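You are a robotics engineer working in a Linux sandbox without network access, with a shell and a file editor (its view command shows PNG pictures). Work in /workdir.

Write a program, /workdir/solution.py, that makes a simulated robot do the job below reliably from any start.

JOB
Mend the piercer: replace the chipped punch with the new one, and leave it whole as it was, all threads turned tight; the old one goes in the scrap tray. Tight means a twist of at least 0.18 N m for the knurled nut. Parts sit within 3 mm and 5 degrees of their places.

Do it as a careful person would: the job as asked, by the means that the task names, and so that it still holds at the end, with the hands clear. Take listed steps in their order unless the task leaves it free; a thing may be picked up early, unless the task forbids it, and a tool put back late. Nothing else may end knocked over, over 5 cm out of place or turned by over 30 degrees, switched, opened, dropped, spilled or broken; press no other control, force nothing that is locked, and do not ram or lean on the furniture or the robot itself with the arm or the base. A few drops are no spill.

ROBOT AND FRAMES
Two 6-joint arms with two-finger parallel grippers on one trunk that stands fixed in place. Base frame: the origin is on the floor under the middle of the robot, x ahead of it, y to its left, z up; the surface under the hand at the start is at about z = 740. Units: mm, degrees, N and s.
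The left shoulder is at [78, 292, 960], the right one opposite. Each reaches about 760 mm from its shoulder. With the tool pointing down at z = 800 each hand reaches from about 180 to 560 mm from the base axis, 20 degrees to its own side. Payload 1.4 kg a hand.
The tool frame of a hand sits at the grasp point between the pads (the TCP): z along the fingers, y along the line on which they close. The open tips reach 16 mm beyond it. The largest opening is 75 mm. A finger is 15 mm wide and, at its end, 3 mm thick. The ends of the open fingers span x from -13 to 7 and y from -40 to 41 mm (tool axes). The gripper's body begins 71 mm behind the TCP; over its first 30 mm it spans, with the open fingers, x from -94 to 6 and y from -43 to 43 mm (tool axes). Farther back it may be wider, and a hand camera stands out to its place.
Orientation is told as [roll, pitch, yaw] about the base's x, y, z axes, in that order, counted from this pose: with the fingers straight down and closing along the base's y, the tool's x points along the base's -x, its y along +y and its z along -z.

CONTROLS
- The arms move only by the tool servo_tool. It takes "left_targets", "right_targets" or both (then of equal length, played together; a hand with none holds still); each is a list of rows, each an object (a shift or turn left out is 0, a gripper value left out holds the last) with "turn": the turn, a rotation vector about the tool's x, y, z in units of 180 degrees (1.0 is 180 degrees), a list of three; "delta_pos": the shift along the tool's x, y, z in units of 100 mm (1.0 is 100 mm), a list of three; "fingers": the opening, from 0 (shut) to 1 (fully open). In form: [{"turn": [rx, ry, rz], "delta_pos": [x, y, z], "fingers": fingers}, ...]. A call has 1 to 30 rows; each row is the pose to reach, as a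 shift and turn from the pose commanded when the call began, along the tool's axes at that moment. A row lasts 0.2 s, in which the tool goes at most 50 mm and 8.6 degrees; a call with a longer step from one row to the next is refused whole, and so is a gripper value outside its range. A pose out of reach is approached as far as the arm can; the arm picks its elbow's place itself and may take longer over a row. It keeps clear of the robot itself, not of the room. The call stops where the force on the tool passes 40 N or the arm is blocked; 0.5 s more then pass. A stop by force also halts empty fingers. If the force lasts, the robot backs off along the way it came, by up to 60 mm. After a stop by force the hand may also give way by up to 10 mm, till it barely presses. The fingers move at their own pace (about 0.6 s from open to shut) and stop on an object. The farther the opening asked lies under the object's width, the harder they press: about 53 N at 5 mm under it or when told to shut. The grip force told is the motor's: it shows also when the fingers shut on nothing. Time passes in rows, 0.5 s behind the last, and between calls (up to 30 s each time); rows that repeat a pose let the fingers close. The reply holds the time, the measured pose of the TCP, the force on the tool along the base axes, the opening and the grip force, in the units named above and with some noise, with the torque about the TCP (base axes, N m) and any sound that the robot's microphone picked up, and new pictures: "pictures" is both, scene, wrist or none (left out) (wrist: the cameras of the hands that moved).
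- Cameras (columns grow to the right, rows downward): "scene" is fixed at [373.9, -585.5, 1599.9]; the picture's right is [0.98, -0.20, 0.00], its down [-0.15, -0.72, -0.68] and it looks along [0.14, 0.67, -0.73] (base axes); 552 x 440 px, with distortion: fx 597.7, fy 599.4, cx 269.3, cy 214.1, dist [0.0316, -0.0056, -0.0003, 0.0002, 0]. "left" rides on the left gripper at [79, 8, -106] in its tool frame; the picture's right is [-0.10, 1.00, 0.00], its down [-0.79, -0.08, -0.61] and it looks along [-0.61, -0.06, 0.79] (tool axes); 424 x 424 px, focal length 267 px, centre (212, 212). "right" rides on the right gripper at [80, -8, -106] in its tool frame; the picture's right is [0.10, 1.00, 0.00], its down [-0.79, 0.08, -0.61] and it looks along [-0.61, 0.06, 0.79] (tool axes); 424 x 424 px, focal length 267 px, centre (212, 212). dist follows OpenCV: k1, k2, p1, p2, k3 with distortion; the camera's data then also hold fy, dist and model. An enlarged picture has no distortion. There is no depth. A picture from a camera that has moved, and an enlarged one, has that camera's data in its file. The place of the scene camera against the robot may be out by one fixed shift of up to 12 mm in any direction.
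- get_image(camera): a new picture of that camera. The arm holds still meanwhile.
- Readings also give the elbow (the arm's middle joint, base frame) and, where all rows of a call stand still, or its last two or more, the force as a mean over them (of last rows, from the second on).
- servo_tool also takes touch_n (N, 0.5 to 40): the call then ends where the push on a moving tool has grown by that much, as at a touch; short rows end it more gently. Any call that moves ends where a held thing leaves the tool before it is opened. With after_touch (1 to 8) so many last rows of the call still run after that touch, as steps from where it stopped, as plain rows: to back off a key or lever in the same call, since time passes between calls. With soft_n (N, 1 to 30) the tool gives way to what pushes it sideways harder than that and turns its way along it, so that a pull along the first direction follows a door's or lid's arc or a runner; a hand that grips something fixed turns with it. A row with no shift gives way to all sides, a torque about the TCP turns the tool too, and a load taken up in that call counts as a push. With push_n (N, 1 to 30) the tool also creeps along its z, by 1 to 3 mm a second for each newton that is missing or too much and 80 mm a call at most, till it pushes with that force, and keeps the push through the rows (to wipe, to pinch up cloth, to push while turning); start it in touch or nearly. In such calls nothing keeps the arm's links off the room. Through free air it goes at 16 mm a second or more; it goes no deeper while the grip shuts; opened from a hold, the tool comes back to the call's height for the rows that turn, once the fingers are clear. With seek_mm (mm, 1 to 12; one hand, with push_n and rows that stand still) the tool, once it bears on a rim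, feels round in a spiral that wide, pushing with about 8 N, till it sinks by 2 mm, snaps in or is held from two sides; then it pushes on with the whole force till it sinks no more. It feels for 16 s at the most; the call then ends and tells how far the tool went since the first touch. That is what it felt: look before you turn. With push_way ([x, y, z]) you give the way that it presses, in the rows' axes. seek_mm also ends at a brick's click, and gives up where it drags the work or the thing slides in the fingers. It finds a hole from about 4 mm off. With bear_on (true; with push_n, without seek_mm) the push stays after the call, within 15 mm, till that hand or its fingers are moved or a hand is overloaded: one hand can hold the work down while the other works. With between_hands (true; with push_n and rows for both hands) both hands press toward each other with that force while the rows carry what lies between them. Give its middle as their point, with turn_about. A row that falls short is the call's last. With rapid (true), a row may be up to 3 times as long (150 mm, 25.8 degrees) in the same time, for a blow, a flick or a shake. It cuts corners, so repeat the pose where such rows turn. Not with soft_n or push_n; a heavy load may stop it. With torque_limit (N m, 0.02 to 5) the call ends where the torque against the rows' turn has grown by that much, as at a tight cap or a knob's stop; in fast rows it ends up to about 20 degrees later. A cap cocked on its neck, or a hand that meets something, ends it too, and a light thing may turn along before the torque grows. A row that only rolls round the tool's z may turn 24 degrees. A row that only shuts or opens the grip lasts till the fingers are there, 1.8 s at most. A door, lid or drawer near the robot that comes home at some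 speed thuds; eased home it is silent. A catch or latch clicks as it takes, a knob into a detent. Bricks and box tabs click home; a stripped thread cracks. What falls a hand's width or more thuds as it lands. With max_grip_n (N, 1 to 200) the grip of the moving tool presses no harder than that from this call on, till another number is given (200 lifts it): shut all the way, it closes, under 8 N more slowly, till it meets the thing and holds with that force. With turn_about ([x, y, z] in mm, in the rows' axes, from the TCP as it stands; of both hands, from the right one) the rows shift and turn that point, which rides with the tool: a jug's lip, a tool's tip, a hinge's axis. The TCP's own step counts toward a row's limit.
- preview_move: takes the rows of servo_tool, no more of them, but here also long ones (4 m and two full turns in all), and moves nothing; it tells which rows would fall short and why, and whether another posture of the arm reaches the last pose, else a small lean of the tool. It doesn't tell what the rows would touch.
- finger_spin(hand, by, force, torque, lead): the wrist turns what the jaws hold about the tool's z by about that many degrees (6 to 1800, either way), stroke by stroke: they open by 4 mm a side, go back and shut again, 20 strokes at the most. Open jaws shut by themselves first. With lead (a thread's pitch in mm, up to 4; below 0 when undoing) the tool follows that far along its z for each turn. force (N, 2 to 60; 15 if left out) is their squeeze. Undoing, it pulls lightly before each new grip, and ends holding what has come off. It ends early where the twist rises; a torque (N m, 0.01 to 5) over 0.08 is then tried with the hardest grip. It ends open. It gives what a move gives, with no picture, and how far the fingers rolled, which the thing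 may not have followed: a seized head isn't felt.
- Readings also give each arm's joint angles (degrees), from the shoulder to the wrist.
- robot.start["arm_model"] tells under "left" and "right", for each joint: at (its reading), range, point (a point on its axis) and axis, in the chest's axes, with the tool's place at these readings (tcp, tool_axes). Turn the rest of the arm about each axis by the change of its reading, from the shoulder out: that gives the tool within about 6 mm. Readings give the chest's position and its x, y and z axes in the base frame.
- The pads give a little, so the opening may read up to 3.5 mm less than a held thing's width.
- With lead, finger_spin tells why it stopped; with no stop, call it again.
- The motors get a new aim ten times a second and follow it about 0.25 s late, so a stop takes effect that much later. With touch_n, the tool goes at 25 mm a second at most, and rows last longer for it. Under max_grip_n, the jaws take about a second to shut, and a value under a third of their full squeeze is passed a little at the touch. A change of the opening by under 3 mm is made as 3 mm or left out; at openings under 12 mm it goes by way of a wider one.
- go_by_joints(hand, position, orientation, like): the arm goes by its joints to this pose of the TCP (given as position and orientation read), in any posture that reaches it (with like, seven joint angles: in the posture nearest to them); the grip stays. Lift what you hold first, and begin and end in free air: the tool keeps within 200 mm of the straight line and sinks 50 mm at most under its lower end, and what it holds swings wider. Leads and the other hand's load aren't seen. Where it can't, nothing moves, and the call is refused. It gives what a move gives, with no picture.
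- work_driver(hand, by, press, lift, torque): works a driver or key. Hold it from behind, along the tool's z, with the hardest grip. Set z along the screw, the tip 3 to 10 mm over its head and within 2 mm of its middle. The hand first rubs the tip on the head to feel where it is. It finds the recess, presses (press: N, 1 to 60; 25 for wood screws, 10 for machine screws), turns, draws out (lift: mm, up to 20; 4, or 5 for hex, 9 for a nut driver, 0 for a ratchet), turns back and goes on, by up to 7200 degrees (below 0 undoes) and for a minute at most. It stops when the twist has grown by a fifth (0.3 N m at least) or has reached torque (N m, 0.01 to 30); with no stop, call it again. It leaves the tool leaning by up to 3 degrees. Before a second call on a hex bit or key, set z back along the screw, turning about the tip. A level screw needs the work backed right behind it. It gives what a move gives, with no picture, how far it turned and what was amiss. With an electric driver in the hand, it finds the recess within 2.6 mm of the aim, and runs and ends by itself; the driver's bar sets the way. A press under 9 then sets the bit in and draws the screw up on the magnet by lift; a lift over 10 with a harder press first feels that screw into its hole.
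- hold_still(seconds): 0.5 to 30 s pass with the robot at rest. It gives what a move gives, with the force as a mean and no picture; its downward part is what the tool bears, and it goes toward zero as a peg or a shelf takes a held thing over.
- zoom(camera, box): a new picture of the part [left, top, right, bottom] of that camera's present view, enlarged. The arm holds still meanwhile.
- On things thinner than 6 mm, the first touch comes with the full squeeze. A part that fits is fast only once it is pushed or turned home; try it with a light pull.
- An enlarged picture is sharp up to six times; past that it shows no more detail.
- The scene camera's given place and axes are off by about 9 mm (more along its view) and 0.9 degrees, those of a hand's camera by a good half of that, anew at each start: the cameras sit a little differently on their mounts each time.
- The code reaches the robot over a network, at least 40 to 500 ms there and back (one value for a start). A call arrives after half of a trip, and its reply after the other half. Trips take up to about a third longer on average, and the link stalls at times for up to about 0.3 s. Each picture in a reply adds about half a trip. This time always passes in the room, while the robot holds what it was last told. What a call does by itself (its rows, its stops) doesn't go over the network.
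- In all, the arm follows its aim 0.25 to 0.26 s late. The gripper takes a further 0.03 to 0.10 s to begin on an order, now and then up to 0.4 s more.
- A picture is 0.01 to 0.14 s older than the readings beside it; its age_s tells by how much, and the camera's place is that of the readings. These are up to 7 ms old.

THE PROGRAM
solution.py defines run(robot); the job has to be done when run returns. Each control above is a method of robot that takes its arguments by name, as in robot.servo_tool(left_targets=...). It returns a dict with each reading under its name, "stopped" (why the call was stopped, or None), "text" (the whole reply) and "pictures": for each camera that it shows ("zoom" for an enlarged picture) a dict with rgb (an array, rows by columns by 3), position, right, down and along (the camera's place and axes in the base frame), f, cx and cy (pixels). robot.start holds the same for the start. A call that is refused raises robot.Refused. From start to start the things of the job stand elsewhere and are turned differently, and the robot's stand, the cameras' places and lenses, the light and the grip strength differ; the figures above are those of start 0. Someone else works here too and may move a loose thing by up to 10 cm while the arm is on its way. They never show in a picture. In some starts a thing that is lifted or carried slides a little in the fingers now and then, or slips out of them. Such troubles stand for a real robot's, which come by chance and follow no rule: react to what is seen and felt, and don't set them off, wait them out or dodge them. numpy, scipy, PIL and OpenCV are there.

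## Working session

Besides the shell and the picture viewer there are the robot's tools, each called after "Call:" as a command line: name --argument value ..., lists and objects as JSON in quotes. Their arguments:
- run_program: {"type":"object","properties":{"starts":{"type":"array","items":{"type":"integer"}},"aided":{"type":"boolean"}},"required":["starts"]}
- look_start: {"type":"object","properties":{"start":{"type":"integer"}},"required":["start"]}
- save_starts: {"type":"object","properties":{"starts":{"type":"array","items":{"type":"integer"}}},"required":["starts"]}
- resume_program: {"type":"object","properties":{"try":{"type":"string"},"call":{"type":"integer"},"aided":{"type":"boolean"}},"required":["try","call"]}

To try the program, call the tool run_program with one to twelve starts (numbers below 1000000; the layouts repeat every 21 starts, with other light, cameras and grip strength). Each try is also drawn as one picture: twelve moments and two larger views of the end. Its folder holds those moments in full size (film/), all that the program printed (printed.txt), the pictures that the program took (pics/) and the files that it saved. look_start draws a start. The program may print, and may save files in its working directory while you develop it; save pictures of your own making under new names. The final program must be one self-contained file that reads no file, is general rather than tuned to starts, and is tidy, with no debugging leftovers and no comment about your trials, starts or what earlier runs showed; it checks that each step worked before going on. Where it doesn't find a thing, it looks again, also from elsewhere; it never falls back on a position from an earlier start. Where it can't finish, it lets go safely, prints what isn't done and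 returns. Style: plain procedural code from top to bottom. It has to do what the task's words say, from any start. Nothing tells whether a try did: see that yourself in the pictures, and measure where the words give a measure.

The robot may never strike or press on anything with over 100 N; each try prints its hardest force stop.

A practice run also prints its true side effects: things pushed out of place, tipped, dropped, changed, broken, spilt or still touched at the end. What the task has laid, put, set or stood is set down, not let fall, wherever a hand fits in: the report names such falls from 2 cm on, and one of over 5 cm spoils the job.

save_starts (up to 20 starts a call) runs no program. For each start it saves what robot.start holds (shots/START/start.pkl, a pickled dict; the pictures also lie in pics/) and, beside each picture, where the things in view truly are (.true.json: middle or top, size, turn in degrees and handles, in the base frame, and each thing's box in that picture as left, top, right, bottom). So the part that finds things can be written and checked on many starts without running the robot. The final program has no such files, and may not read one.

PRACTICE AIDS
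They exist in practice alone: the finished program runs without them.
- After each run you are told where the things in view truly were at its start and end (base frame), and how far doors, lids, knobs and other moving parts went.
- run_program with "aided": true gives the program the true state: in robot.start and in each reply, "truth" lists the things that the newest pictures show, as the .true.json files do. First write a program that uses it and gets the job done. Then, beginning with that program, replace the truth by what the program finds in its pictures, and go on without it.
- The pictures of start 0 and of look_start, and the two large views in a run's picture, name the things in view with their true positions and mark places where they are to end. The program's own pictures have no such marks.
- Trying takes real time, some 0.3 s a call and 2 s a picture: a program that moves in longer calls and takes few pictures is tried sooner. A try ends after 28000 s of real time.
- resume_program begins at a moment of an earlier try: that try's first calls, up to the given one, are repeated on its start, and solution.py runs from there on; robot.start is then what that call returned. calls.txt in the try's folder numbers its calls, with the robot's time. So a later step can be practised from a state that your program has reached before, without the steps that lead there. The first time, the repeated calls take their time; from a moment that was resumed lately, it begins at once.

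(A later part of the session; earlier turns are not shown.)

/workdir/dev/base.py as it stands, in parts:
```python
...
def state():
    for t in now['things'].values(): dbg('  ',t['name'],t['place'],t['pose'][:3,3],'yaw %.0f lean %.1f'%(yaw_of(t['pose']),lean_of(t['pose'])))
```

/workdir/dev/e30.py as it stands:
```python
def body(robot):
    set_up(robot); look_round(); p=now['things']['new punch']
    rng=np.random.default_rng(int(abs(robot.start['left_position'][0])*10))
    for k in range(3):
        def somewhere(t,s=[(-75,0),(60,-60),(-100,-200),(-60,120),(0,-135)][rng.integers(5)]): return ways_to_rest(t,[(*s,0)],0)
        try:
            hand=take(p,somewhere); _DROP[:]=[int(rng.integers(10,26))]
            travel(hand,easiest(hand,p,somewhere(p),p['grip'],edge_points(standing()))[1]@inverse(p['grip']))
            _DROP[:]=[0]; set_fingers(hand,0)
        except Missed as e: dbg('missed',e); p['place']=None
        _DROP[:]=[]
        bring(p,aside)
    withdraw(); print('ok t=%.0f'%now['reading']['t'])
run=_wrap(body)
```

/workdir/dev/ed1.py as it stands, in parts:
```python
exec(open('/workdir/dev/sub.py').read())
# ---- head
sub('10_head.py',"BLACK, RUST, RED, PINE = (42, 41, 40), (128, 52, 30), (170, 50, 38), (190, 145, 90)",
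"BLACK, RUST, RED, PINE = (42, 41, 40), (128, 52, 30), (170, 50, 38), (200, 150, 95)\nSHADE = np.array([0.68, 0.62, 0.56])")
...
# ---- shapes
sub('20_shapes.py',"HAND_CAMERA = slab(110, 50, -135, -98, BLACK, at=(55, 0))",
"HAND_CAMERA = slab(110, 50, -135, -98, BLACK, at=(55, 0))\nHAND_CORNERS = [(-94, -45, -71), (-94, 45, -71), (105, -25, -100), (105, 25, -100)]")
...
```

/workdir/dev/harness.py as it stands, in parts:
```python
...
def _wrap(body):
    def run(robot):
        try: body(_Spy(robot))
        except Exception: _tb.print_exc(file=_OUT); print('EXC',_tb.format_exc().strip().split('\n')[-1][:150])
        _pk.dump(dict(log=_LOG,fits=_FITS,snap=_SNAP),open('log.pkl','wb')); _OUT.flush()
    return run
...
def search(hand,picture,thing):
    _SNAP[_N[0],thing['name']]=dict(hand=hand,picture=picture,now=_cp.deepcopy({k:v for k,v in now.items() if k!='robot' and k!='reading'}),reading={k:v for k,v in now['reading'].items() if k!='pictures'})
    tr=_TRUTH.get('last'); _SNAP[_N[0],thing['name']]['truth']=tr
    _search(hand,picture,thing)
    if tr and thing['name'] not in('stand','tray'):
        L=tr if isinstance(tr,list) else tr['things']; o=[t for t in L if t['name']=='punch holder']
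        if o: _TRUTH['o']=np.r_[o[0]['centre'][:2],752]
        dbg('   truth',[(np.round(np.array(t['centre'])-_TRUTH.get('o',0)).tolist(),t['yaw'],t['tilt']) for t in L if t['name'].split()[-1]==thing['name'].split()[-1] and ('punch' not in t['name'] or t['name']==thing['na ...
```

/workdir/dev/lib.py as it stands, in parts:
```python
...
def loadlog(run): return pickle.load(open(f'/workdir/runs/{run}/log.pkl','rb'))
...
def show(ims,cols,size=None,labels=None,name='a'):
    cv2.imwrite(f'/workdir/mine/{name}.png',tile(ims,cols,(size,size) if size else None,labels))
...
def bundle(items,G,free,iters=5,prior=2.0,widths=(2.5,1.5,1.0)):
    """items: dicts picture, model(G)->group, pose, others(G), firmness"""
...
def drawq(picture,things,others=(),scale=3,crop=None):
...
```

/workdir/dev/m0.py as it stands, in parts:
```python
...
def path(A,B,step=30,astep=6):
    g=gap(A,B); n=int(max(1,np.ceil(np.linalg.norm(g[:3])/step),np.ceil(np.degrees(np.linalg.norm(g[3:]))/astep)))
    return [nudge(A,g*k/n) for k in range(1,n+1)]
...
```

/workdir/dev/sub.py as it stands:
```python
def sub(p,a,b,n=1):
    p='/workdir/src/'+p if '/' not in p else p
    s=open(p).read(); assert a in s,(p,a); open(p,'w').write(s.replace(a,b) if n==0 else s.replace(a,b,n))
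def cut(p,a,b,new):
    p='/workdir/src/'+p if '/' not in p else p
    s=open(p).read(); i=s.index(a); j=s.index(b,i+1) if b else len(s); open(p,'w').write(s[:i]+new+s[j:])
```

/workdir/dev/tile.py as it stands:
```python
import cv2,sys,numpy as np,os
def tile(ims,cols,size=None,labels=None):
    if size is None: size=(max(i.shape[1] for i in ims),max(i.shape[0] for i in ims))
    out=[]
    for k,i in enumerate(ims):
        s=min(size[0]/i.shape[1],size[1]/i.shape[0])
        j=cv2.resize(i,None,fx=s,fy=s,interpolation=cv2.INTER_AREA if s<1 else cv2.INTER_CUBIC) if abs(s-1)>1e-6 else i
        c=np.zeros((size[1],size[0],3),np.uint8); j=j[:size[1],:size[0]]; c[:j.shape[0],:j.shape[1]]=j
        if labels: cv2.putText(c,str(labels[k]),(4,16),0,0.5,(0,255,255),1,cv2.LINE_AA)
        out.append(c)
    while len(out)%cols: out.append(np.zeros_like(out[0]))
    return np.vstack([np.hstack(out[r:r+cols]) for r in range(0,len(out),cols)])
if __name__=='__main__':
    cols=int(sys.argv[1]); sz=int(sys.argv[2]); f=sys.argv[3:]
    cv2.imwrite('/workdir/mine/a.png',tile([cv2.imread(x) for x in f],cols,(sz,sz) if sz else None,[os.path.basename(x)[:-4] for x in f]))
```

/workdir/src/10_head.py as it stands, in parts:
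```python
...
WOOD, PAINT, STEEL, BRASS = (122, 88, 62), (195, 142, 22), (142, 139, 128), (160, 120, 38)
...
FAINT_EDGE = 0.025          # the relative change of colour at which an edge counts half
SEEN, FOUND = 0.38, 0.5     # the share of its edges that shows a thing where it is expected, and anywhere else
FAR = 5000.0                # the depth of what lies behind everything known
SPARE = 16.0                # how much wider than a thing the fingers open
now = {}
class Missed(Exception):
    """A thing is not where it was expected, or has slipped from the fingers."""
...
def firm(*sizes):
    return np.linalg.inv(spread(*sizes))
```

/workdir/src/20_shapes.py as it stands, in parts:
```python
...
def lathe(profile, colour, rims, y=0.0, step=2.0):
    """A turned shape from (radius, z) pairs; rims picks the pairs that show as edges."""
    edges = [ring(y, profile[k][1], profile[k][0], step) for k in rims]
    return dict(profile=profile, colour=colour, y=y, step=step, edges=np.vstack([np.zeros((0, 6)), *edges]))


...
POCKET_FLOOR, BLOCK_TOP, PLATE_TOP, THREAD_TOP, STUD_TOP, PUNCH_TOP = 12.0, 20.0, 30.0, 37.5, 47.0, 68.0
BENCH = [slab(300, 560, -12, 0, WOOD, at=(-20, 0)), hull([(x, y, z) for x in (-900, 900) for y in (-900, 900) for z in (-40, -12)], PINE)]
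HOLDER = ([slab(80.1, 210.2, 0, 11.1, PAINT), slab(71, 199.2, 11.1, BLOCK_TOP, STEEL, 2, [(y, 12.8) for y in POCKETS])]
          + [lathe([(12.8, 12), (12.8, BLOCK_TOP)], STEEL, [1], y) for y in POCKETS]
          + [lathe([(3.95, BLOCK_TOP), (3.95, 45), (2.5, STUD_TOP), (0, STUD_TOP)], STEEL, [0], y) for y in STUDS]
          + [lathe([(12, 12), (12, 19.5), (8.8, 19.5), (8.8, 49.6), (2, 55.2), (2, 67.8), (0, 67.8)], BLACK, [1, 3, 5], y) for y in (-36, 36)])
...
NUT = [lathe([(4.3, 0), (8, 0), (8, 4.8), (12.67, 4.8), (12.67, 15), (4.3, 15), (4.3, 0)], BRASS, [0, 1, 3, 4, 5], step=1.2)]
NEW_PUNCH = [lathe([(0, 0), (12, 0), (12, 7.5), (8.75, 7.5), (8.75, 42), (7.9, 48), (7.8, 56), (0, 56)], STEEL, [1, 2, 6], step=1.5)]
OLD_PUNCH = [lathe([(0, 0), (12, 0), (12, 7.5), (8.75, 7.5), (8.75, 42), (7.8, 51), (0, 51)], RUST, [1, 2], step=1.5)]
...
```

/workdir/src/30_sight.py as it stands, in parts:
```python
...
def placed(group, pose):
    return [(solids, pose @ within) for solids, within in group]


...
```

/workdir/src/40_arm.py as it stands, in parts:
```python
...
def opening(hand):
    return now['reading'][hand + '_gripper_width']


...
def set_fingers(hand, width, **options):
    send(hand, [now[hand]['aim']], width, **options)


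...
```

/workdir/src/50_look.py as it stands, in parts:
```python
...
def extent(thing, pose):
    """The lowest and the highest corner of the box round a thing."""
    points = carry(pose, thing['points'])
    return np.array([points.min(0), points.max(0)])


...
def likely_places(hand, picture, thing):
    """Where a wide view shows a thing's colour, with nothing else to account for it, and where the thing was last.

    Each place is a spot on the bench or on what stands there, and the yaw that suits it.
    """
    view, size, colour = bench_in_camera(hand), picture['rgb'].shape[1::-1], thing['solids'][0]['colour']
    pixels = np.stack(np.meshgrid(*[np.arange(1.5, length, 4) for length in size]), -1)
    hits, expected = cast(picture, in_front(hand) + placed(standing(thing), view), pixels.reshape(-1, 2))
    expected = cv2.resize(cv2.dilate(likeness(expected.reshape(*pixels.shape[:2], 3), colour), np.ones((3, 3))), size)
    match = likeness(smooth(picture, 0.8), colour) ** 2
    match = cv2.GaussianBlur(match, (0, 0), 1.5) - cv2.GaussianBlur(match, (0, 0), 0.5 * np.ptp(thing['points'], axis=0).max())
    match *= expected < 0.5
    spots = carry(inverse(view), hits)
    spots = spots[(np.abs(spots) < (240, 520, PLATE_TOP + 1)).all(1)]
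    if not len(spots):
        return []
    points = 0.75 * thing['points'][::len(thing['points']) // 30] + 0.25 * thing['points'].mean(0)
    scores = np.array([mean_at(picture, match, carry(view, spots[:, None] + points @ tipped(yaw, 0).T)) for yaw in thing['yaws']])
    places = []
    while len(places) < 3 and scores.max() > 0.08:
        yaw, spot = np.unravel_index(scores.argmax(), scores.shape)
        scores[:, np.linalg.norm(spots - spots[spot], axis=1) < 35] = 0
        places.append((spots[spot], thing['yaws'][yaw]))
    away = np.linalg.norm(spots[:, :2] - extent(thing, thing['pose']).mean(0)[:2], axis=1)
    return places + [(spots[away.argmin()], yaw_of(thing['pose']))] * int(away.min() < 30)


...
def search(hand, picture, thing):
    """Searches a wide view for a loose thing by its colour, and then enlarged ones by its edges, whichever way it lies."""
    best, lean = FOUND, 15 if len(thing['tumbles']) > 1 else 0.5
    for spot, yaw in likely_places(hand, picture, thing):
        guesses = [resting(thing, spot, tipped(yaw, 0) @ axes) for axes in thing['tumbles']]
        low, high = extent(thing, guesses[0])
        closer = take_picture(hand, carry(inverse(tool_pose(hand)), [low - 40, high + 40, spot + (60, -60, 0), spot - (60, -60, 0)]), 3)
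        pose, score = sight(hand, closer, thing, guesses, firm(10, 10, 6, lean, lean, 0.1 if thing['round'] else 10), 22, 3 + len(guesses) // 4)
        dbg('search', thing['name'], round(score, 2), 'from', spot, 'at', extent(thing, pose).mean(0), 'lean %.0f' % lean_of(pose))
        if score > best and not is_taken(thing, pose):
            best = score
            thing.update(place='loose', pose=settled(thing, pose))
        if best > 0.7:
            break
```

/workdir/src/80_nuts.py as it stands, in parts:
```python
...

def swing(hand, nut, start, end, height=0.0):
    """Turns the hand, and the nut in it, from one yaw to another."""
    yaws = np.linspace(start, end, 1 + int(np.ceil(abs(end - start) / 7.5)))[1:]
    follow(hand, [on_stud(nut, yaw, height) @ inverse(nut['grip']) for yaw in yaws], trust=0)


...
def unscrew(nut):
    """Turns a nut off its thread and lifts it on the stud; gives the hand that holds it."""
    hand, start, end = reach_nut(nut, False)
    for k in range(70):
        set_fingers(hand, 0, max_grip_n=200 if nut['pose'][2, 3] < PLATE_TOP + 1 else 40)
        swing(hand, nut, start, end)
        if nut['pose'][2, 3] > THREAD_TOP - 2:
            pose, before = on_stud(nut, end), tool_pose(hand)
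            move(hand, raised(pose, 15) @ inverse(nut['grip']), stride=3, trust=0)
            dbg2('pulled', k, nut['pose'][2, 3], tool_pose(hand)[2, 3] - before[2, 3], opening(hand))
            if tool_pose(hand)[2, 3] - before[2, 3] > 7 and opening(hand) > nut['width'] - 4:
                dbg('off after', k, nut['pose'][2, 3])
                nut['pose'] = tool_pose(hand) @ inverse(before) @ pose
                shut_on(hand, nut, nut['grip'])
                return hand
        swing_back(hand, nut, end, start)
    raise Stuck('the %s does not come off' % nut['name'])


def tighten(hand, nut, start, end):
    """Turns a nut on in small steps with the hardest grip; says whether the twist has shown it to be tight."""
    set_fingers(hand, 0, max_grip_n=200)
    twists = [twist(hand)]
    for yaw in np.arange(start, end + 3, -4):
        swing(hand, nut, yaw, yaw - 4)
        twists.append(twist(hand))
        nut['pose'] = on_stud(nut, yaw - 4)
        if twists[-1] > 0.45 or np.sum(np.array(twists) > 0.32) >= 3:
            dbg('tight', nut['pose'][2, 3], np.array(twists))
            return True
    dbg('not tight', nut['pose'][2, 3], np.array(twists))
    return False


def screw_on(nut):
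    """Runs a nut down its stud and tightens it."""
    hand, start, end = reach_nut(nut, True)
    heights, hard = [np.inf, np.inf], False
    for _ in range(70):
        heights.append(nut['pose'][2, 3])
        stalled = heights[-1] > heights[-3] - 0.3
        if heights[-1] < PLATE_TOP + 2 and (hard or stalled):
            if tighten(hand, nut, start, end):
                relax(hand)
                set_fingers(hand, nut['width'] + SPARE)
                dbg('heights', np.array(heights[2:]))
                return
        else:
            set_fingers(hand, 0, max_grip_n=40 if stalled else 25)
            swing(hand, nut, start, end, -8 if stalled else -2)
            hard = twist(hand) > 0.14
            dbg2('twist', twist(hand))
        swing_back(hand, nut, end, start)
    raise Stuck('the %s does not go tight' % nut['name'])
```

Call:
run_program --starts '[6,7,2,18,19,0]' --aided true

```text
start 6: the program crashed; ended at 446 s after 228 calls; force stops 0; side effects: none; picture: runs/023_start6/film.png
truly, at the start (base frame, mm): thin punch middle [501.0, 56.0, 792.0], turned -90.0 degrees; thin punch middle [501.0, -16.0, 792.0], turned -90.0 degrees; new punch middle [606.0, -191.0, 780.0], turned 136.0 degrees; retainer plate middle [501.0, 20.0, 777.0], turned -90.0 degrees; knurled nut middle [501.0, 104.0, 790.0], turned -90.0 degrees; knurled nut middle [501.0, -64.0, 790.0], turned -90.0 degrees; chipped punch middle [501.0, 20.0, 792.0], turned -90.0 degrees; scrap tray top [531.0, 225.0, 756.0], turned 90.0 degrees; punch stand middle [541.0, -180.0, 758.0], turned -90.0 degrees; repair board middle [481.0, 20.0, 746.0], turned -90.0 degrees; punch holder middle [501.0, 20.0, 775.0], turned -90.0 degrees; scrap tray middle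 [531.0, 225.0, 764.0], turned -90.0 degrees
truly, at the end (base frame, mm): thin punch middle [501.0, 56.0, 792.0], turned -90.0 degrees; thin punch middle [501.0, -16.0, 792.0], turned -90.0 degrees; new punch middle [396.0, -130.0, 780.0], turned 153.0 degrees; retainer plate middle [501.0, 20.0, 777.0], turned -90.0 degrees; knurled nut middle [501.0, 104.0, 790.0], turned -90.0 degrees; knurled nut middle [501.0, -64.0, 790.0], turned -90.0 degrees; chipped punch middle [501.0, 20.0, 792.0], turned -90.0 degrees; folded work shirt middle [489.0, 546.0, 769.0], turned -89.0 degrees; scrap tray middle [531.0, 225.0, 764.0], turned -90.0 degrees; punch stand middle [541.0, -180.0, 758.0], turned -90.0 degrees; repair board middle [481.0, 20.0, 746.0], turned -90.0 degrees; punch holder middle [501.0, 20.0, 775.0], turned -90.0 degrees
ok t=446
Traceback (most recent call last):
  File "solution.py", line 1497, in run
    _pk.dump(dict(log=_LOG,fits=_FITS,snap=_SNAP),open('log.pkl','wb')); _OUT.flush()
    ~~~~~~~~^^^^^^^^^^^^^^^^^^^^^^^^^^^^^^^^^^^^^^^^^^^^^^^^^^^^^^^^^^^
AttributeError: Can't get local object 'body.<locals>.somewhere'

start 7: the program crashed; ended at 407 s after 218 calls; force stops 0; side effects: none; picture: runs/023_start7/film.png
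truly, at the start (base frame, mm): thin punch middle [501.0, 56.0, 792.0], turned -90.0 degrees; thin punch middle [501.0, -16.0, 792.0], turned -90.0 degrees; new punch middle [619.0, -153.0, 780.0], turned 146.0 degrees; retainer plate middle [501.0, 20.0, 777.0], turned -90.0 degrees; knurled nut middle [501.0, 104.0, 790.0], turned -90.0 degrees; knurled nut middle [501.0, -64.0, 790.0], turned -90.0 degrees; chipped punch middle [501.0, 20.0, 792.0], turned -90.0 degrees; scrap tray top [531.0, 225.0, 756.0], turned 90.0 degrees; repair board middle [481.0, 20.0, 746.0], turned -90.0 degrees; punch holder middle [501.0, 20.0, 775.0], turned -90.0 degrees; scrap tray middle [531.0, 225.0, 764.0], turned -90.0 degrees; punch stand middle [541.0, -180.0, 758.0], turned -90.0 degrees
truly, at the end (base frame, mm): thin punch middle [501.0, 56.0, 792.0], turned -90.0 degrees; thin punch middle [501.0, -16.0, 792.0], turned -90.0 degrees; new punch middle [397.0, -129.0, 780.0], turned 154.0 degrees; retainer plate middle [501.0, 20.0, 777.0], turned -90.0 degrees; knurled nut middle [501.0, 104.0, 790.0], turned -90.0 degrees; knurled nut middle [501.0, -64.0, 790.0], turned -90.0 degrees; chipped punch middle [501.0, 20.0, 792.0], turned -90.0 degrees; scrap tray top [531.0, 225.0, 756.0], turned 90.0 degrees; folded work shirt middle [490.0, 546.0, 769.0], turned -89.0 degrees; scrap tray middle [531.0, 225.0, 764.0], turned -90.0 degrees; punch stand middle [541.0, -180.0, 758.0], turned -90.0 degrees; folded work shirt middle [507.0, 551.0, 749.0], turned -91.0 degrees; repair board middle [481.0, 20.0, 746.0], turned -90.0 degrees; punch holder middle [501.0, 20.0, 775.0], turned -90.0 degrees
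ok t=407
Traceback (most recent call last):
  File "solution.py", line 1497, in run
    _pk.dump(dict(log=_LOG,fits=_FITS,snap=_SNAP),open('log.pkl','wb')); _OUT.flush()
    ~~~~~~~~^^^^^^^^^^^^^^^^^^^^^^^^^^^^^^^^^^^^^^^^^^^^^^^^^^^^^^^^^^^
AttributeError: Can't get local object 'body.<locals>.somewhere'

start 2: the program crashed; ended at 437 s after 233 calls; force stops 0; side effects: none; picture: runs/023_start2/film.png
truly, at the start (base frame, mm): thin punch middle [501.0, -44.0, 792.0], turned -90.0 degrees; thin punch middle [501.0, -116.0, 792.0], turned -90.0 degrees; new punch middle [590.0, -308.0, 780.0], turned 93.0 degrees; retainer plate middle [501.0, -80.0, 777.0], turned -90.0 degrees; knurled nut middle [501.0, 4.0, 790.0], turned -90.0 degrees; knurled nut middle [501.0, -164.0, 790.0], turned -90.0 degrees; chipped punch middle [501.0, -80.0, 792.0], turned -90.0 degrees; scrap tray top [531.0, 125.0, 756.0], turned 90.0 degrees; punch holder middle [501.0, -80.0, 775.0], turned -90.0 degrees; repair board middle [481.0, -80.0, 746.0], turned -90.0 degrees; punch stand middle [541.0, -280.0, 758.0], turned -90.0 degrees; scrap tray middle [531.0, 125.0, 764.0], turned -90.0 degrees
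truly, at the end (base frame, mm): thin punch middle [501.0, -44.0, 792.0], turned -90.0 degrees; thin punch middle [501.0, -116.0, 792.0], turned -90.0 degrees; new punch middle [394.0, -230.0, 780.0], turned 108.0 degrees; retainer plate middle [501.0, -80.0, 777.0], turned -90.0 degrees; knurled nut middle [501.0, 4.0, 790.0], turned -90.0 degrees; knurled nut middle [501.0, -164.0, 790.0], turned -90.0 degrees; chipped punch middle [501.0, -80.0, 792.0], turned -90.0 degrees; scrap tray top [531.0, 125.0, 756.0], turned 90.0 degrees; folded work shirt middle [490.0, 446.0, 769.0], turned -89.0 degrees; scrap tray middle [531.0, 125.0, 764.0], turned -90.0 degrees; punch stand middle [541.0, -280.0, 758.0], turned -90.0 degrees; repair board middle [481.0, -80.0, 746.0], turned -90.0 degrees; punch holder middle [501.0, -80.0, 775.0], turned -90.0 degrees
ok t=437
Traceback (most recent call last):
  File "solution.py", line 1497, in run
    _pk.dump(dict(log=_LOG,fits=_FITS,snap=_SNAP),open('log.pkl','wb')); _OUT.flush()
    ~~~~~~~~^^^^^^^^^^^^^^^^^^^^^^^^^^^^^^^^^^^^^^^^^^^^^^^^^^^^^^^^^^^
AttributeError: Can't get local object 'body.<locals>.somewhere'

start 18: the program crashed; ended at 562 s after 287 calls; force stops 0; side effects: none; picture: runs/023_start18/film.png
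truly, at the start (base frame, mm): thin punch middle [501.0, 56.0, 792.0], turned -90.0 degrees; thin punch middle [501.0, -16.0, 792.0], turned -90.0 degrees; new punch middle [471.0, -131.0, 780.0], turned 101.0 degrees; retainer plate middle [501.0, 20.0, 777.0], turned -90.0 degrees; knurled nut middle [501.0, 104.0, 790.0], turned -90.0 degrees; knurled nut middle [501.0, -64.0, 790.0], turned -90.0 degrees; chipped punch middle [501.0, 20.0, 792.0], turned -90.0 degrees; scrap tray top [618.0, 8.0, 756.0], turned 14.0 degrees; punch holder middle [501.0, 20.0, 775.0], turned -90.0 degrees; repair board middle [481.0, 20.0, 746.0], turned -90.0 degrees; punch stand middle [541.0, -180.0, 758.0], turned -90.0 degrees; scrap tray middle [618.0, 8.0, 764.0], turned -166.0 degrees; folded work shirt middle [489.0, 546.0, 769.0], turned -89.0 degrees; folded work shirt middle [506.0, 551.0, 749.0], turned -91.0 degrees
truly, at the end (base frame, mm): thin punch middle [501.0, 56.0, 792.0], turned -90.0 degrees; thin punch middle [501.0, -16.0, 792.0], turned -90.0 degrees; new punch middle [399.0, -134.0, 780.0], turned 104.0 degrees; retainer plate middle [501.0, 20.0, 777.0], turned -90.0 degrees; knurled nut middle [501.0, 104.0, 790.0], turned -90.0 degrees; knurled nut middle [501.0, -64.0, 790.0], turned -90.0 degrees; chipped punch middle [501.0, 20.0, 792.0], turned -90.0 degrees; scrap tray top [619.0, 8.0, 756.0], turned 15.0 degrees; folded work shirt middle [489.0, 546.0, 769.0], turned -89.0 degrees; punch stand middle [541.0, -180.0, 758.0], turned -90.0 degrees; folded work shirt middle [506.0, 551.0, 749.0], turned -91.0 degrees; repair board middle [481.0, 20.0, 746.0], turned -90.0 degrees; punch holder middle [501.0, 20.0, 775.0], turned -90.0 degrees
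ok t=562
Traceback (most recent call last):
  File "solution.py", line 1497, in run
    _pk.dump(dict(log=_LOG,fits=_FITS,snap=_SNAP),open('log.pkl','wb')); _OUT.flush()
    ~~~~~~~~^^^^^^^^^^^^^^^^^^^^^^^^^^^^^^^^^^^^^^^^^^^^^^^^^^^^^^^^^^^
AttributeError: Can't get local object 'body.<locals>.somewhere'

start 19: the program crashed; ended at 374 s after 206 calls; force stops 0; side effects: none; picture: runs/023_start19/film.png
truly, at the start (base frame, mm): thin punch middle [551.0, 156.0, 792.0], turned -90.0 degrees; thin punch middle [551.0, 84.0, 792.0], turned -90.0 degrees; new punch middle [553.0, -67.0, 780.0], turned 47.0 degrees; retainer plate middle [551.0, 120.0, 777.0], turned -90.0 degrees; knurled nut middle [551.0, 204.0, 790.0], turned -90.0 degrees; knurled nut middle [551.0, 36.0, 790.0], turned -90.0 degrees; chipped punch middle [551.0, 120.0, 792.0], turned -90.0 degrees; scrap tray top [581.0, 325.0, 756.0], turned 90.0 degrees; repair board middle [531.0, 120.0, 746.0], turned -90.0 degrees; punch holder middle [551.0, 120.0, 775.0], turned -90.0 degrees; punch stand middle [591.0, -80.0, 758.0], turned -90.0 degrees; scrap tray middle [581.0, 325.0, 764.0], turned -90.0 degrees
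truly, at the end (base frame, mm): thin punch middle [551.0, 156.0, 792.0], turned -90.0 degrees; thin punch middle [551.0, 84.0, 792.0], turned -90.0 degrees; new punch middle [447.0, -29.0, 780.0], turned 42.0 degrees; retainer plate middle [551.0, 120.0, 777.0], turned -90.0 degrees; knurled nut middle [551.0, 204.0, 790.0], turned -90.0 degrees; knurled nut middle [551.0, 36.0, 790.0], turned -90.0 degrees; chipped punch middle [551.0, 120.0, 792.0], turned -90.0 degrees; scrap tray top [581.0, 325.0, 756.0], turned 90.0 degrees; folded work shirt middle [539.0, 646.0, 769.0], turned -89.0 degrees; scrap tray middle [581.0, 325.0, 764.0], turned -90.0 degrees; punch stand middle [591.0, -80.0, 758.0], turned -90.0 degrees; folded work shirt middle [556.0, 651.0, 749.0], turned -91.0 degrees; repair board middle [531.0, 120.0, 746.0], turned -90.0 degrees; punch holder middle [551.0, 120.0, 775.0], turned -90.0 degrees
ok t=374
Traceback (most recent call last):
  File "solution.py", line 1497, in run
    _pk.dump(dict(log=_LOG,fits=_FITS,snap=_SNAP),open('log.pkl','wb')); _OUT.flush()
    ~~~~~~~~^^^^^^^^^^^^^^^^^^^^^^^^^^^^^^^^^^^^^^^^^^^^^^^^^^^^^^^^^^^
AttributeError: Can't get local object 'body.<locals>.somewhere'

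start 0: the program crashed; ended at 577 s after 265 calls; force stops 0; side effects: none; picture: runs/023_start0/film.png
truly, at the start (base frame, mm): thin punch middle [501.0, 106.0, 792.0], turned -90.0 degrees; thin punch middle [501.0, 34.0, 792.0], turned -90.0 degrees; new punch middle [608.0, -174.0, 780.0], turned -130.0 degrees; retainer plate middle [501.0, 70.0, 777.0], turned -90.0 degrees; knurled nut middle [501.0, 154.0, 790.0], turned -90.0 degrees; knurled nut middle [501.0, -14.0, 790.0], turned -90.0 degrees; chipped punch middle [501.0, 70.0, 792.0], turned -90.0 degrees; scrap tray top [531.0, 275.0, 756.0], turned 90.0 degrees; repair board middle [481.0, 70.0, 746.0], turned -90.0 degrees; punch holder middle [501.0, 70.0, 775.0], turned -90.0 degrees; scrap tray middle [531.0, 275.0, 764.0], turned -90.0 degrees; punch stand middle [541.0, -130.0, 758.0], turned -90.0 degrees
truly, at the end (base frame, mm): thin punch middle [501.0, 106.0, 792.0], turned -90.0 degrees; thin punch middle [501.0, 34.0, 792.0], turned -90.0 degrees; new punch middle [397.0, -79.0, 780.0], turned 152.0 degrees; retainer plate middle [501.0, 70.0, 777.0], turned -90.0 degrees; knurled nut middle [501.0, 154.0, 790.0], turned -90.0 degrees; knurled nut middle [501.0, -14.0, 790.0], turned -90.0 degrees; chipped punch middle [501.0, 70.0, 792.0], turned -90.0 degrees; scrap tray top [531.0, 275.0, 756.0], turned 90.0 degrees; folded work shirt middle [490.0, 596.0, 769.0], turned -89.0 degrees; scrap tray middle [531.0, 275.0, 764.0], turned -90.0 degrees; punch stand middle [541.0, -130.0, 758.0], turned -90.0 degrees; folded work shirt middle [507.0, 601.0, 749.0], turned -91.0 degrees; repair board middle [481.0, 70.0, 746.0], turned -90.0 degrees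; punch holder middle [501.0, 70.0, 775.0], turned -90.0 degrees
ok t=576
Traceback (most recent call last):
  File "solution.py", line 1497, in run
    _pk.dump(dict(log=_LOG,fits=_FITS,snap=_SNAP),open('log.pkl','wb')); _OUT.flush()
    ~~~~~~~~^^^^^^^^^^^^^^^^^^^^^^^^^^^^^^^^^^^^^^^^^^^^^^^^^^^^^^^^^^^
AttributeError: Can't get local object 'body.<locals>.somewhere'
```

```bash
cd /workdir && python3 - <<'E'
exec(open('/workdir/dev/sub.py').read())
H='/workdir/dev/harness.py'
sub(H,"    tr=_TRUTH.get('last');","    for t in _SNAP[_N[0],thing['name']]['now']['things'].values(): t.pop('bound for',0)\n    tr=_TRUTH.get('last');")
E
cat > dev/dr.sh <<'E'
#!/bin/bash
# dr.sh RUN [starts]: drops and recoveries
R=$1; shift
for d in $(if [ -z "$1" ]; then ls -d /workdir/runs/${R}_start*; else for s in $@; do echo /workdir/runs/${R}_start$s; done; fi); do echo "== ${d##*start}"; awk '/DROP|has slipped/{f=1} f' $d/log.txt | grep -E "DROP|MISSED|truth|search (new|chip|plate|left|right)|plan .*(stood|laid)|STOPPED servo_tool stop|on seat|Error" | sed -E 's/^\[([0-9]+) [^]]*\]/\1/; s/; the commanded.*//; s/(\.[0-9]*)([] ,])/\2/g; s/ +/ /g; s/new punch|chipped punch/P/' | cut -c1-120 ; done
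E
chmod +x dev/dr.sh; sed -i 's#s/(\\.\[0-9\]\*)(\[\] ,\])/\\2/g; ##' dev/dr.sh; dev/dr.sh 023 | grep -v "MISSED the P has" | sed -E 's/from \[[^]]*\] //; s/([0-9]{2,})\.[0-9]+/\1/g' | head -70
```

```text
== 0
73 DROP P [ -25 -209 92]
79 search P 0.54 at [ -26 -245 13] lean 92
81 search P 0.29 at [225 -0.22 25 ] lean 42
83 search P 0.21 at [ 226 -377 -5.69] lean 86
85 search P 0.23 at [ -21 -222 11] lean 132
85 truth [([-26, -248, 10], -49, 95)]
137 DROP P [ -24 -110 92]
144 search P 0.71 at [ -77 -139 31] lean 0
144 truth [([-76, -138, 28], 150, 0)]
193 DROP P [-73 16 90]
199 search P 0.22 at [ 214 -312 2.8 ] lean 91
201 search P 0.6 at [-88 -32 29] lean 0
203 search P 0.22 at [ 223 -344 -5.15] lean 90
205 search P 0.25 at [-71 30 35] lean 118
205 truth [([-88, -32, 28], 163, 0)]
226 STOPPED servo_tool stopped in row 5 (right hand): the held thing left the tool
232 search P 0.61 at [-102 -145 27] lean 0
234 search P 0.25 at [226 36 16 ] lean 40
236 search P 0.29 at [214 77 16] lean 40
238 search P 0.63 at [-102 -145 27] lean 0
238 truth [([-103, -146, 28], 152, 0)]
== 18
84 DROP P [ 1.02 -134 87]
90 search P 0.57 at [ -2.69 -136 32 ] lean 1
92 search P 0.21 at [ 225 -289 -3.61] lean 48
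94 search P 0.27 at [235 -74 24] lean 44
96 search P 0.57 at [ -2.37 -136 32] lean 0
96 truth [([-1.0, -135, 28], 116, 0)]
145 DROP P [-71 16 91]
151 search P 0.61 at [-82 -23 29] lean 1
153 search P 0.33 at [ 232 -102 0.08] lean 84
155 search P 0.21 at [ 234 -150 -0.16] lean 88
157 search P 0.35 at [-29 26 15] lean 132
157 truth [([-83, -24, 28], 124, 0)]
206 DROP P [ 57 -60 94]
212 search P 0.42 at [ 61 -78 26 ] lean 72
214 search P 0.21 at [232 154 2.86] lean 52
216 search P 0.27 at [ 242 -205 16 ] lean 47
218 search P 0.51 at [ 67 -75 21] lean 55
218 truth [([68, -74, 26], 95, 54)]
218 plan P laid_ready [-2.18 -1.73 0.38] right lean 55 tilt 40 yaw 9
227 MISSED the P is not where it was
233 search P 0.26 at [ 241 -205 17] lean 46
235 search P 0.52 at [ 68 -75 21] lean 55
237 search P 0.28 at [236 -60 -0.7 ] lean 90
239 search P 0.54 at [ 68 -75 20] lean 55
239 truth [([68, -74, 26], 95, 54)]
239 plan P laid_ready [-2.23 -1.74 0.08 0.08] right lean 55 tilt 40 yaw 9
== 19
63 DROP P [ 4. -132 92]
69 search P 0.19 at [ 224 -283 -2.39] lean 49
71 search P 0.6 at [ -9.58 -146 29] lean 0
73 search P 0.31 at [218 -88 18 ] lean 89
75 search P 0.58 at [ -9.71 -146 29] lean 0
75 truth [([-9.0, -145, 28], 39, 0)]
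118 DROP P [ -97 -199 89 ]
124 search P 0.36 at [241 -59 27] lean 123
126 search P 0.29 at [ 238 -121 11] lean 90
128 search P 0.18 at [184 15 1.77] lean 131
130 search P 0.58 at [ -99 -197 27] lean 0
130 truth [([-100, -199, 28], 40, 0)]
170 search P 0.28 at [206 -44 14] lean 42
172 search P 0.17 at [202 14 24] lean 50
174 search P 0.62 at [ -99 -146 28] lean 0
176 search P 0.62 at [ -99 -147 28] lean 0
176 truth [([-101, -148, 28], 42, 0)]
== 2
76 DROP P [ 96. -224 91]
82 search P 0.24 at [ 223 -296 -2.85] lean 88
```

```bash
cd /workdir && for s in 0 18 2 6 7; do echo == $s; grep -E "plan .*(stood|laid)|MISSED the new punch is|MISSED the f|put .*lean [1-9]|STOPPED servo_tool stopped in|TEXT" runs/023_start$s/log.txt | sed -E 's/^\[([0-9]+) [^]]*\]/\1/; s/; the commanded.*//; s/ +/ /g' | cut -c1-120; grep truth runs/023_start$s/log.txt | sed -E 's/.*truth//' | tr -d '\n'; echo; done; awk '/^\[218\]/{f=1} f' runs/023_start18/all.txt | grep -E "confirm|close in|set down|grip" | head -24 | sed -E 's/ +/ /g'; ls runs/023_start18/pics | tail -5
```

```text
== 0
226 STOPPED servo_tool stopped in row 5 (right hand): the held thing left the tool
 [([107.0, -244.0, 28.0], -130.0, 0)] [([107.0, -244.0, 28.0], -130.0, 0)] [([-26.0, -248.0, 10.0], -49.0, 95)] [([-76.0, -138.0, 28.0], 150.0, 0)] [([-88.0, -32.0, 28.0], 163.0, 0)] [([-103.0, -146.0, 28.0], 152.0, 0)]
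== 18
218 plan new punch laid_ready [-2.18 -1.73 0.38] right lean 55 tilt 40 yaw 9
227 MISSED the new punch is not where it was
239 plan new punch laid_ready [-2.23 -1.74 0.08 0.08] right lean 55 tilt 40 yaw 9
262 put new punch loose [-118.02 -157.29 10.31] lean 94
 [([-30.0, -151.0, 28.0], 101.0, 0)] [([-30.0, -151.0, 28.0], 101.0, 0)] [([-1.0, -135.0, 28.0], 116.0, 0)] [([-83.0, -24.0, 28.0], 124.0, 0)] [([68.0, -74.0, 26.0], 95.0, 54)] [([68.0, -74.0, 26.0], 95.0, 54)]
== 2
 [([89.0, -228.0, 28.0], 93.0, 0)] [([88.0, -228.0, 28.0], 93.0, 0)] [([-107.0, -149.0, 28.0], 107.0, 0)] [([-108.0, -152.0, 28.0], 107.0, 0)]
== 6
 [([105.0, -211.0, 28.0], 136.0, 0)] [([105.0, -211.0, 28.0], 136.0, 0)] [([2.0, -140.0, 28.0], 151.0, 0)] [([-87.0, -34.0, 28.0], 163.0, 0)] [([-94.0, -122.0, 28.0], 153.0, 0)]
== 7
 [([118.0, -173.0, 28.0], 146.0, 0)] [([116.0, -172.0, 28.0], 145.0, 0)] [([-32.0, -138.0, 28.0], 159.0, 0)] [([-86.0, -60.0, 28.0], 154.0, 0)]
[221] confirm new punch 0.59 [ 48.37 -75.52 8.39] lean 53
[224] confirm new punch 0.65 [ 42.68 -78.04 10.74] lean 56
[224] close in [ 4.4 0.6 41.65] [ 0.34 -3.32 -0.68]
[227] confirm new punch 0.37 [ 47.75 -78.77 12.8 ] lean 56
[231] confirm tray 0.72 [117.63 -11.88 -3.56] lean 0
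[231] confirm stand 0.8 [ 40.53 -201.02 -1.88] lean 0
[242] confirm new punch 0.55 [ 48.24 -74.68 8.92] lean 53
[245] confirm new punch 0.62 [ 43.52 -78.04 10.39] lean 56
[245] close in [ 4.02 1.66 44.23] [ 0.23 -3.2 -0.8 ]
[248] confirm new punch 0.38 [ 44.92 -78.62 13.27] lean 56
[248] close in [-1.44 0.94 -1.2 ] [ 0.55 0.27 -2.13]
[257] set down [0.36 2.28 1.83] [-1.1, 0.7, 7.6]
[262] confirm new punch 0.49 [-118.02 -157.29 10.31] lean 94
[266] confirm new punch 0.62 [-116.1 -161.7 17.01] lean 95
[269] confirm new punch 0.61 [-116.22 -162.78 17.06] lean 95
[269] close in [-0.5 -0.74 37.91] [ 0.46 -0.39 0.17]
[272] confirm new punch 0.45 [-115.36 -161.91 17.08] lean 95
[272] close in [-0.56 -1.73 -0.84] [-0.29 0.2 -1.06]
[279] grip 0.788673651449909 [ 0.12 0.23 -1.29 0.01 -0. 0. ]
[279] confirm stand 0.95 [ 40.1 -200.64 -1.58] lean 0
[281] set down [ 3.77 -4.44 2.26] [-0.8, 1.6, 1.8]
[286] confirm new punch 0.89 [-103.59 -155.08 3.1 ] lean 0
320_left.png
322_zoom.json
322_zoom.png
329_left.json
329_left.png
```

```bash
cd /workdir && ls runs/023_start0/pics | sed -n 20,50p | grep png | tr '\n' ' '; python3 - <<'E'
exec(open('/workdir/dev/lib.py').read())
ims=[];lab=[]
for r,c,box in ((0,79,None),(0,92,(130,130,300,300)),(0,95,(110,110,320,320)),(18,218,None),(18,227,(110,110,320,320)),(18,272,(110,110,320,320)),(18,279,None),(18,90,None)):
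    g=sorted(glob.glob(f'/workdir/runs/023_start{r}/pics/*.png')); p=min(g,key=lambda p:abs(int(os.path.basename(p)[:3])-c))
    im=cv2.imread(p)
    if box: im=im[box[1]:box[3],box[0]:box[2]]
    ims.append(cv2.resize(np.clip(im*min(2.5,110/np.median(im)),0,255).astype(np.uint8),(380,380),interpolation=cv2.INTER_CUBIC)); lab.append('%d %s'%(r,os.path.basename(p)))
show(ims,4,380,lab)
E
```

```text
023_zoom.png 025_zoom.png 028_zoom.png 034_zoom.png 036_right.png 040_right.png 043_zoom.png 045_zoom.png 047_zoom.png 050_zoom.png 052_zoom.png 055_zoom.png 057_zoom.png 060_zoom.png 064_right.png 068_right.png 
```

View /workdir/mine/a.png

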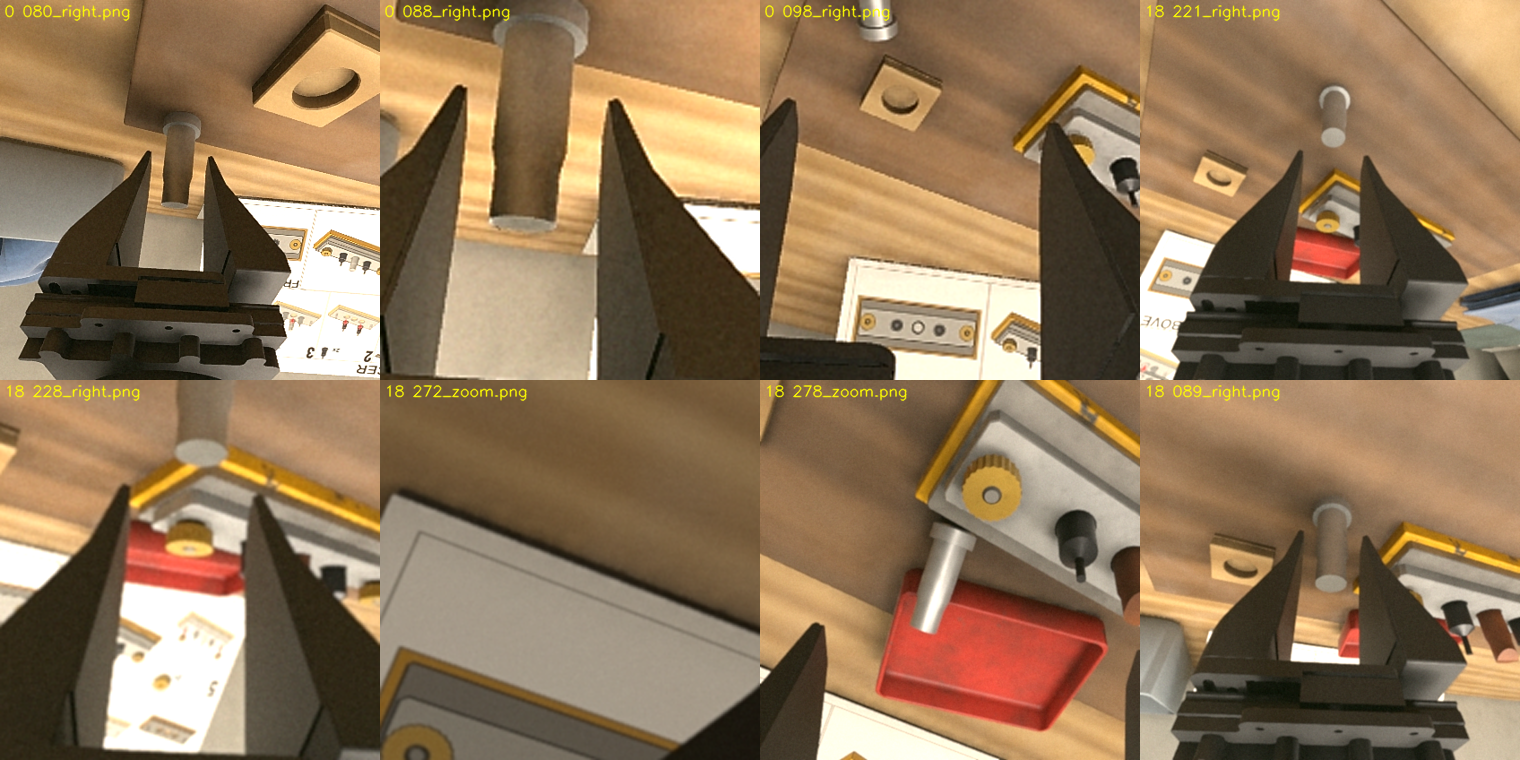

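```bash
cd /workdir && cat > dev/a22.py <<'E'
exec(open('/workdir/dev/lib.py').read())
def up(f):
    o=list(f['others']); v=[p for s,p in o if len(s)==len(HOLDER)][0]; return o+[(BENCH,v)]
items=[]
def model(G): return [([lathe([(0,0),(G['rh'],0),(G['rh'],G['zh']),(G['rs'],G['zh']),(G['rs'],G['z1']),(G['rt'],G['z2']),(G['rt'],56),(0,56)],STEEL,[1,2,6],step=1.5)],np.eye(4))]
for s in (6,7,2,18,9,13,15,16,20):
    F=[f for f in loadlog(f'022_start{s}')['fits'] if f['name']=='NEW_PUNCH' and f['found']['score']>0.36 and f['found']['pose'][2,3]<175]
    for f in F[:3]+F[-3:-1]: items.append(dict(picture=f['picture'],model=model,pose=f['found']['pose'],others=up(f),firmness=firm(8,8,8,1,1,0.1)))
print(len(items))
G=bundle(items,dict(rh=12,zh=7.5,rs=8.75,z1=42,z2=48,rt=7.8),['rh','zh','rs','z1','z2','rt'],6)
ims=[drawq(i['picture'],placed(model(G),i['pose']),i['others'],3 if i['picture']['f']>300 else 5,10) for i in items[2::5][:4]+items[4::5][:4]]
show(ims,8,None if 0 else 300)
E
python3 dev/a22.py | tail -4; python3 -c "
import cv2
im=cv2.imread('/workdir/mine/a.png');print(im.shape)
import numpy as np
cv2.imwrite('/workdir/mine/a.png',np.hstack([im[:,k*300:k*300+170] for k in range(8)]))"
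```

```text
3 0.645 {'rh': 12.22, 'zh': 7.33, 'rs': 8.93, 'z1': 38.0, 'z2': 49.49, 'rt': 7.96}
4 0.643 {'rh': 12.2, 'zh': 7.31, 'rs': 8.95, 'z1': 37.0, 'z2': 49.91, 'rt': 7.89}
5 0.642 {'rh': 12.2, 'zh': 7.31, 'rs': 8.95, 'z1': 36.25, 'z2': 50.47, 'rt': 7.86}
sd {'rh': np.float64(0.02), 'zh': np.float64(0.05), 'rs': np.float64(0.02), 'z1': np.float64(0.62), 'z2': np.float64(0.56), 'rt': np.float64(0.02)}
(300, 2400, 3)
```

View /workdir/mine/a.png

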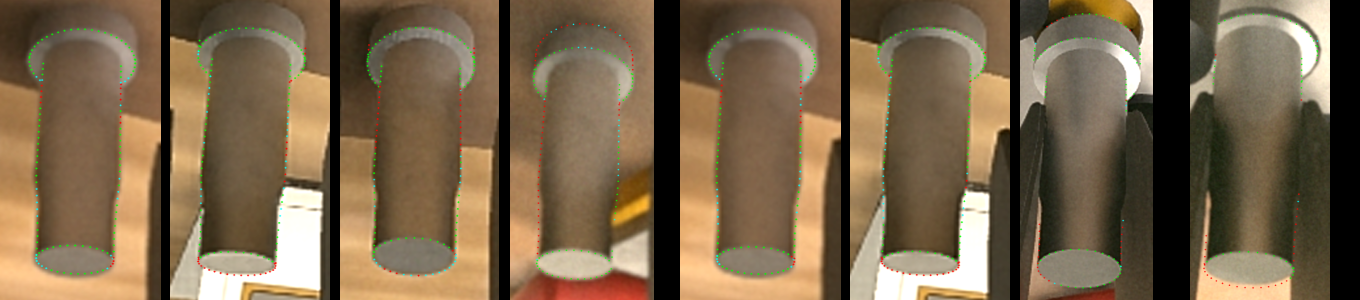

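```bash
cd /workdir && python3 - <<'E'
exec(open('/workdir/dev/sub.py').read())
sub('10_head.py',"SEEN, FOUND = 0.38, 0.5 ","SEEN, FOUND = 0.33, 0.46")
sub('20_shapes.py',"(12, 7.5), (8.75, 7.5), (8.75, 42), (7.9, 48), (7.8, 56), (0, 56)]","(12, 7.4), (8.85, 7.4), (8.85, 42), (7.9, 48), (7.8, 56), (0, 56)]")
sub('50_look.py',"""    places = []
    while""","""    away = np.linalg.norm(spots[:, :2] - extent(thing, thing['pose']).mean(0)[:2], axis=1)
    scores, places = scores / (1 + (away / 250) ** 2), []
    while""")
sub('50_look.py',"scores.max() > 0.08","scores.max() > 0.04")
sub('50_look.py',"""    away = np.linalg.norm(spots[:, :2] - extent(thing, thing['pose']).mean(0)[:2], axis=1)
    return places""","    return places")
sub('50_look.py',"        if best > 0.7:","        if best > 0.6:")
sub('80_nuts.py',"def swing(hand",'''def pinch(hand, nut, force):
    set_fingers(hand, 0, max_grip_n=force)
    if abs(opening(hand) - nut['width']) > 5:
        set_fingers(hand, nut['width'] + SPARE)
        raise Missed('the fingers have not got the %s' % nut['name'])


def swing(hand''')
sub('80_nuts.py',"set_fingers(hand, 0, max_grip_n=200 if nut['pose'][2, 3] < PLATE_TOP + 1 else 40)","pinch(hand, nut, 200 if nut['pose'][2, 3] < PLATE_TOP + 1 else 40)")
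sub('80_nuts.py',"    set_fingers(hand, 0, max_grip_n=200)\n    twists","    pinch(hand, nut, 200)\n    twists")
sub('80_nuts.py',"set_fingers(hand, 0, max_grip_n=40 if stalled else 25)","pinch(hand, nut, 40 if stalled else 25)")
E
cat > dev/e31.py <<'E'
_run=run; _put=put; _HAD=set(); _RNG=[]
def put(hand,thing,destination):
    key=thing['name'],destination.__name__
    if key not in _HAD and destination in (aside,on_the_holder,in_the_tray) and _RNG[0].random()<0.7: _DROP[:]=[int(_RNG[0].integers(3,30))]
    _HAD.add(key)
    try: return _put(hand,thing,destination)
    finally: _DROP[:]=[]
def body(robot):
    _RNG.append(np.random.default_rng(int(abs(robot.start['left_position'][0])*10+abs(robot.start['right_force'][0])*1000)))
    _run(robot); state(); print('t=%.0f calls=%d'%(now['reading']['t'],_N[0]))
run=_wrap(body)
E
python3 - <<'E'
import pickle,glob
for s in (2,18,13):
    L=pickle.load(open(f'/workdir/runs/022_start{s}/log.pkl','rb'))['log']
    import numpy as np
    for g in (25,40,200):
        w=[min(r['left_gripper_width'],r['right_gripper_width'],key=lambda x:abs(x-25)) for n,k,r in L if k.get('max_grip_n')==g]
        print(s,g,len(w),np.percentile(w,[0,10,50,90,100]).round(1))
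E
dev/mk.sh e31
```

```text
2 25 30 [24.5 24.8 24.8 25.2 25.5]
2 40 28 [24.5 24.5 24.5 25.2 25.2]
2 200 16 [17.1 20.6 24.3 33.6 42.3]
18 25 26 [24.8 24.8 24.8 25.1 25.1]
18 40 24 [24.4 24.4 24.8 25.1 25.1]
18 200 13 [17.2 18.6 24.8 32.2 41.6]
13 25 33 [24.4 24.8 24.8 24.8 24.8]
13 40 31 [ 0.  24.4 24.8 25.1 25.1]
13 200 15 [17.2 17.2 24.4 30.3 42.2]
```

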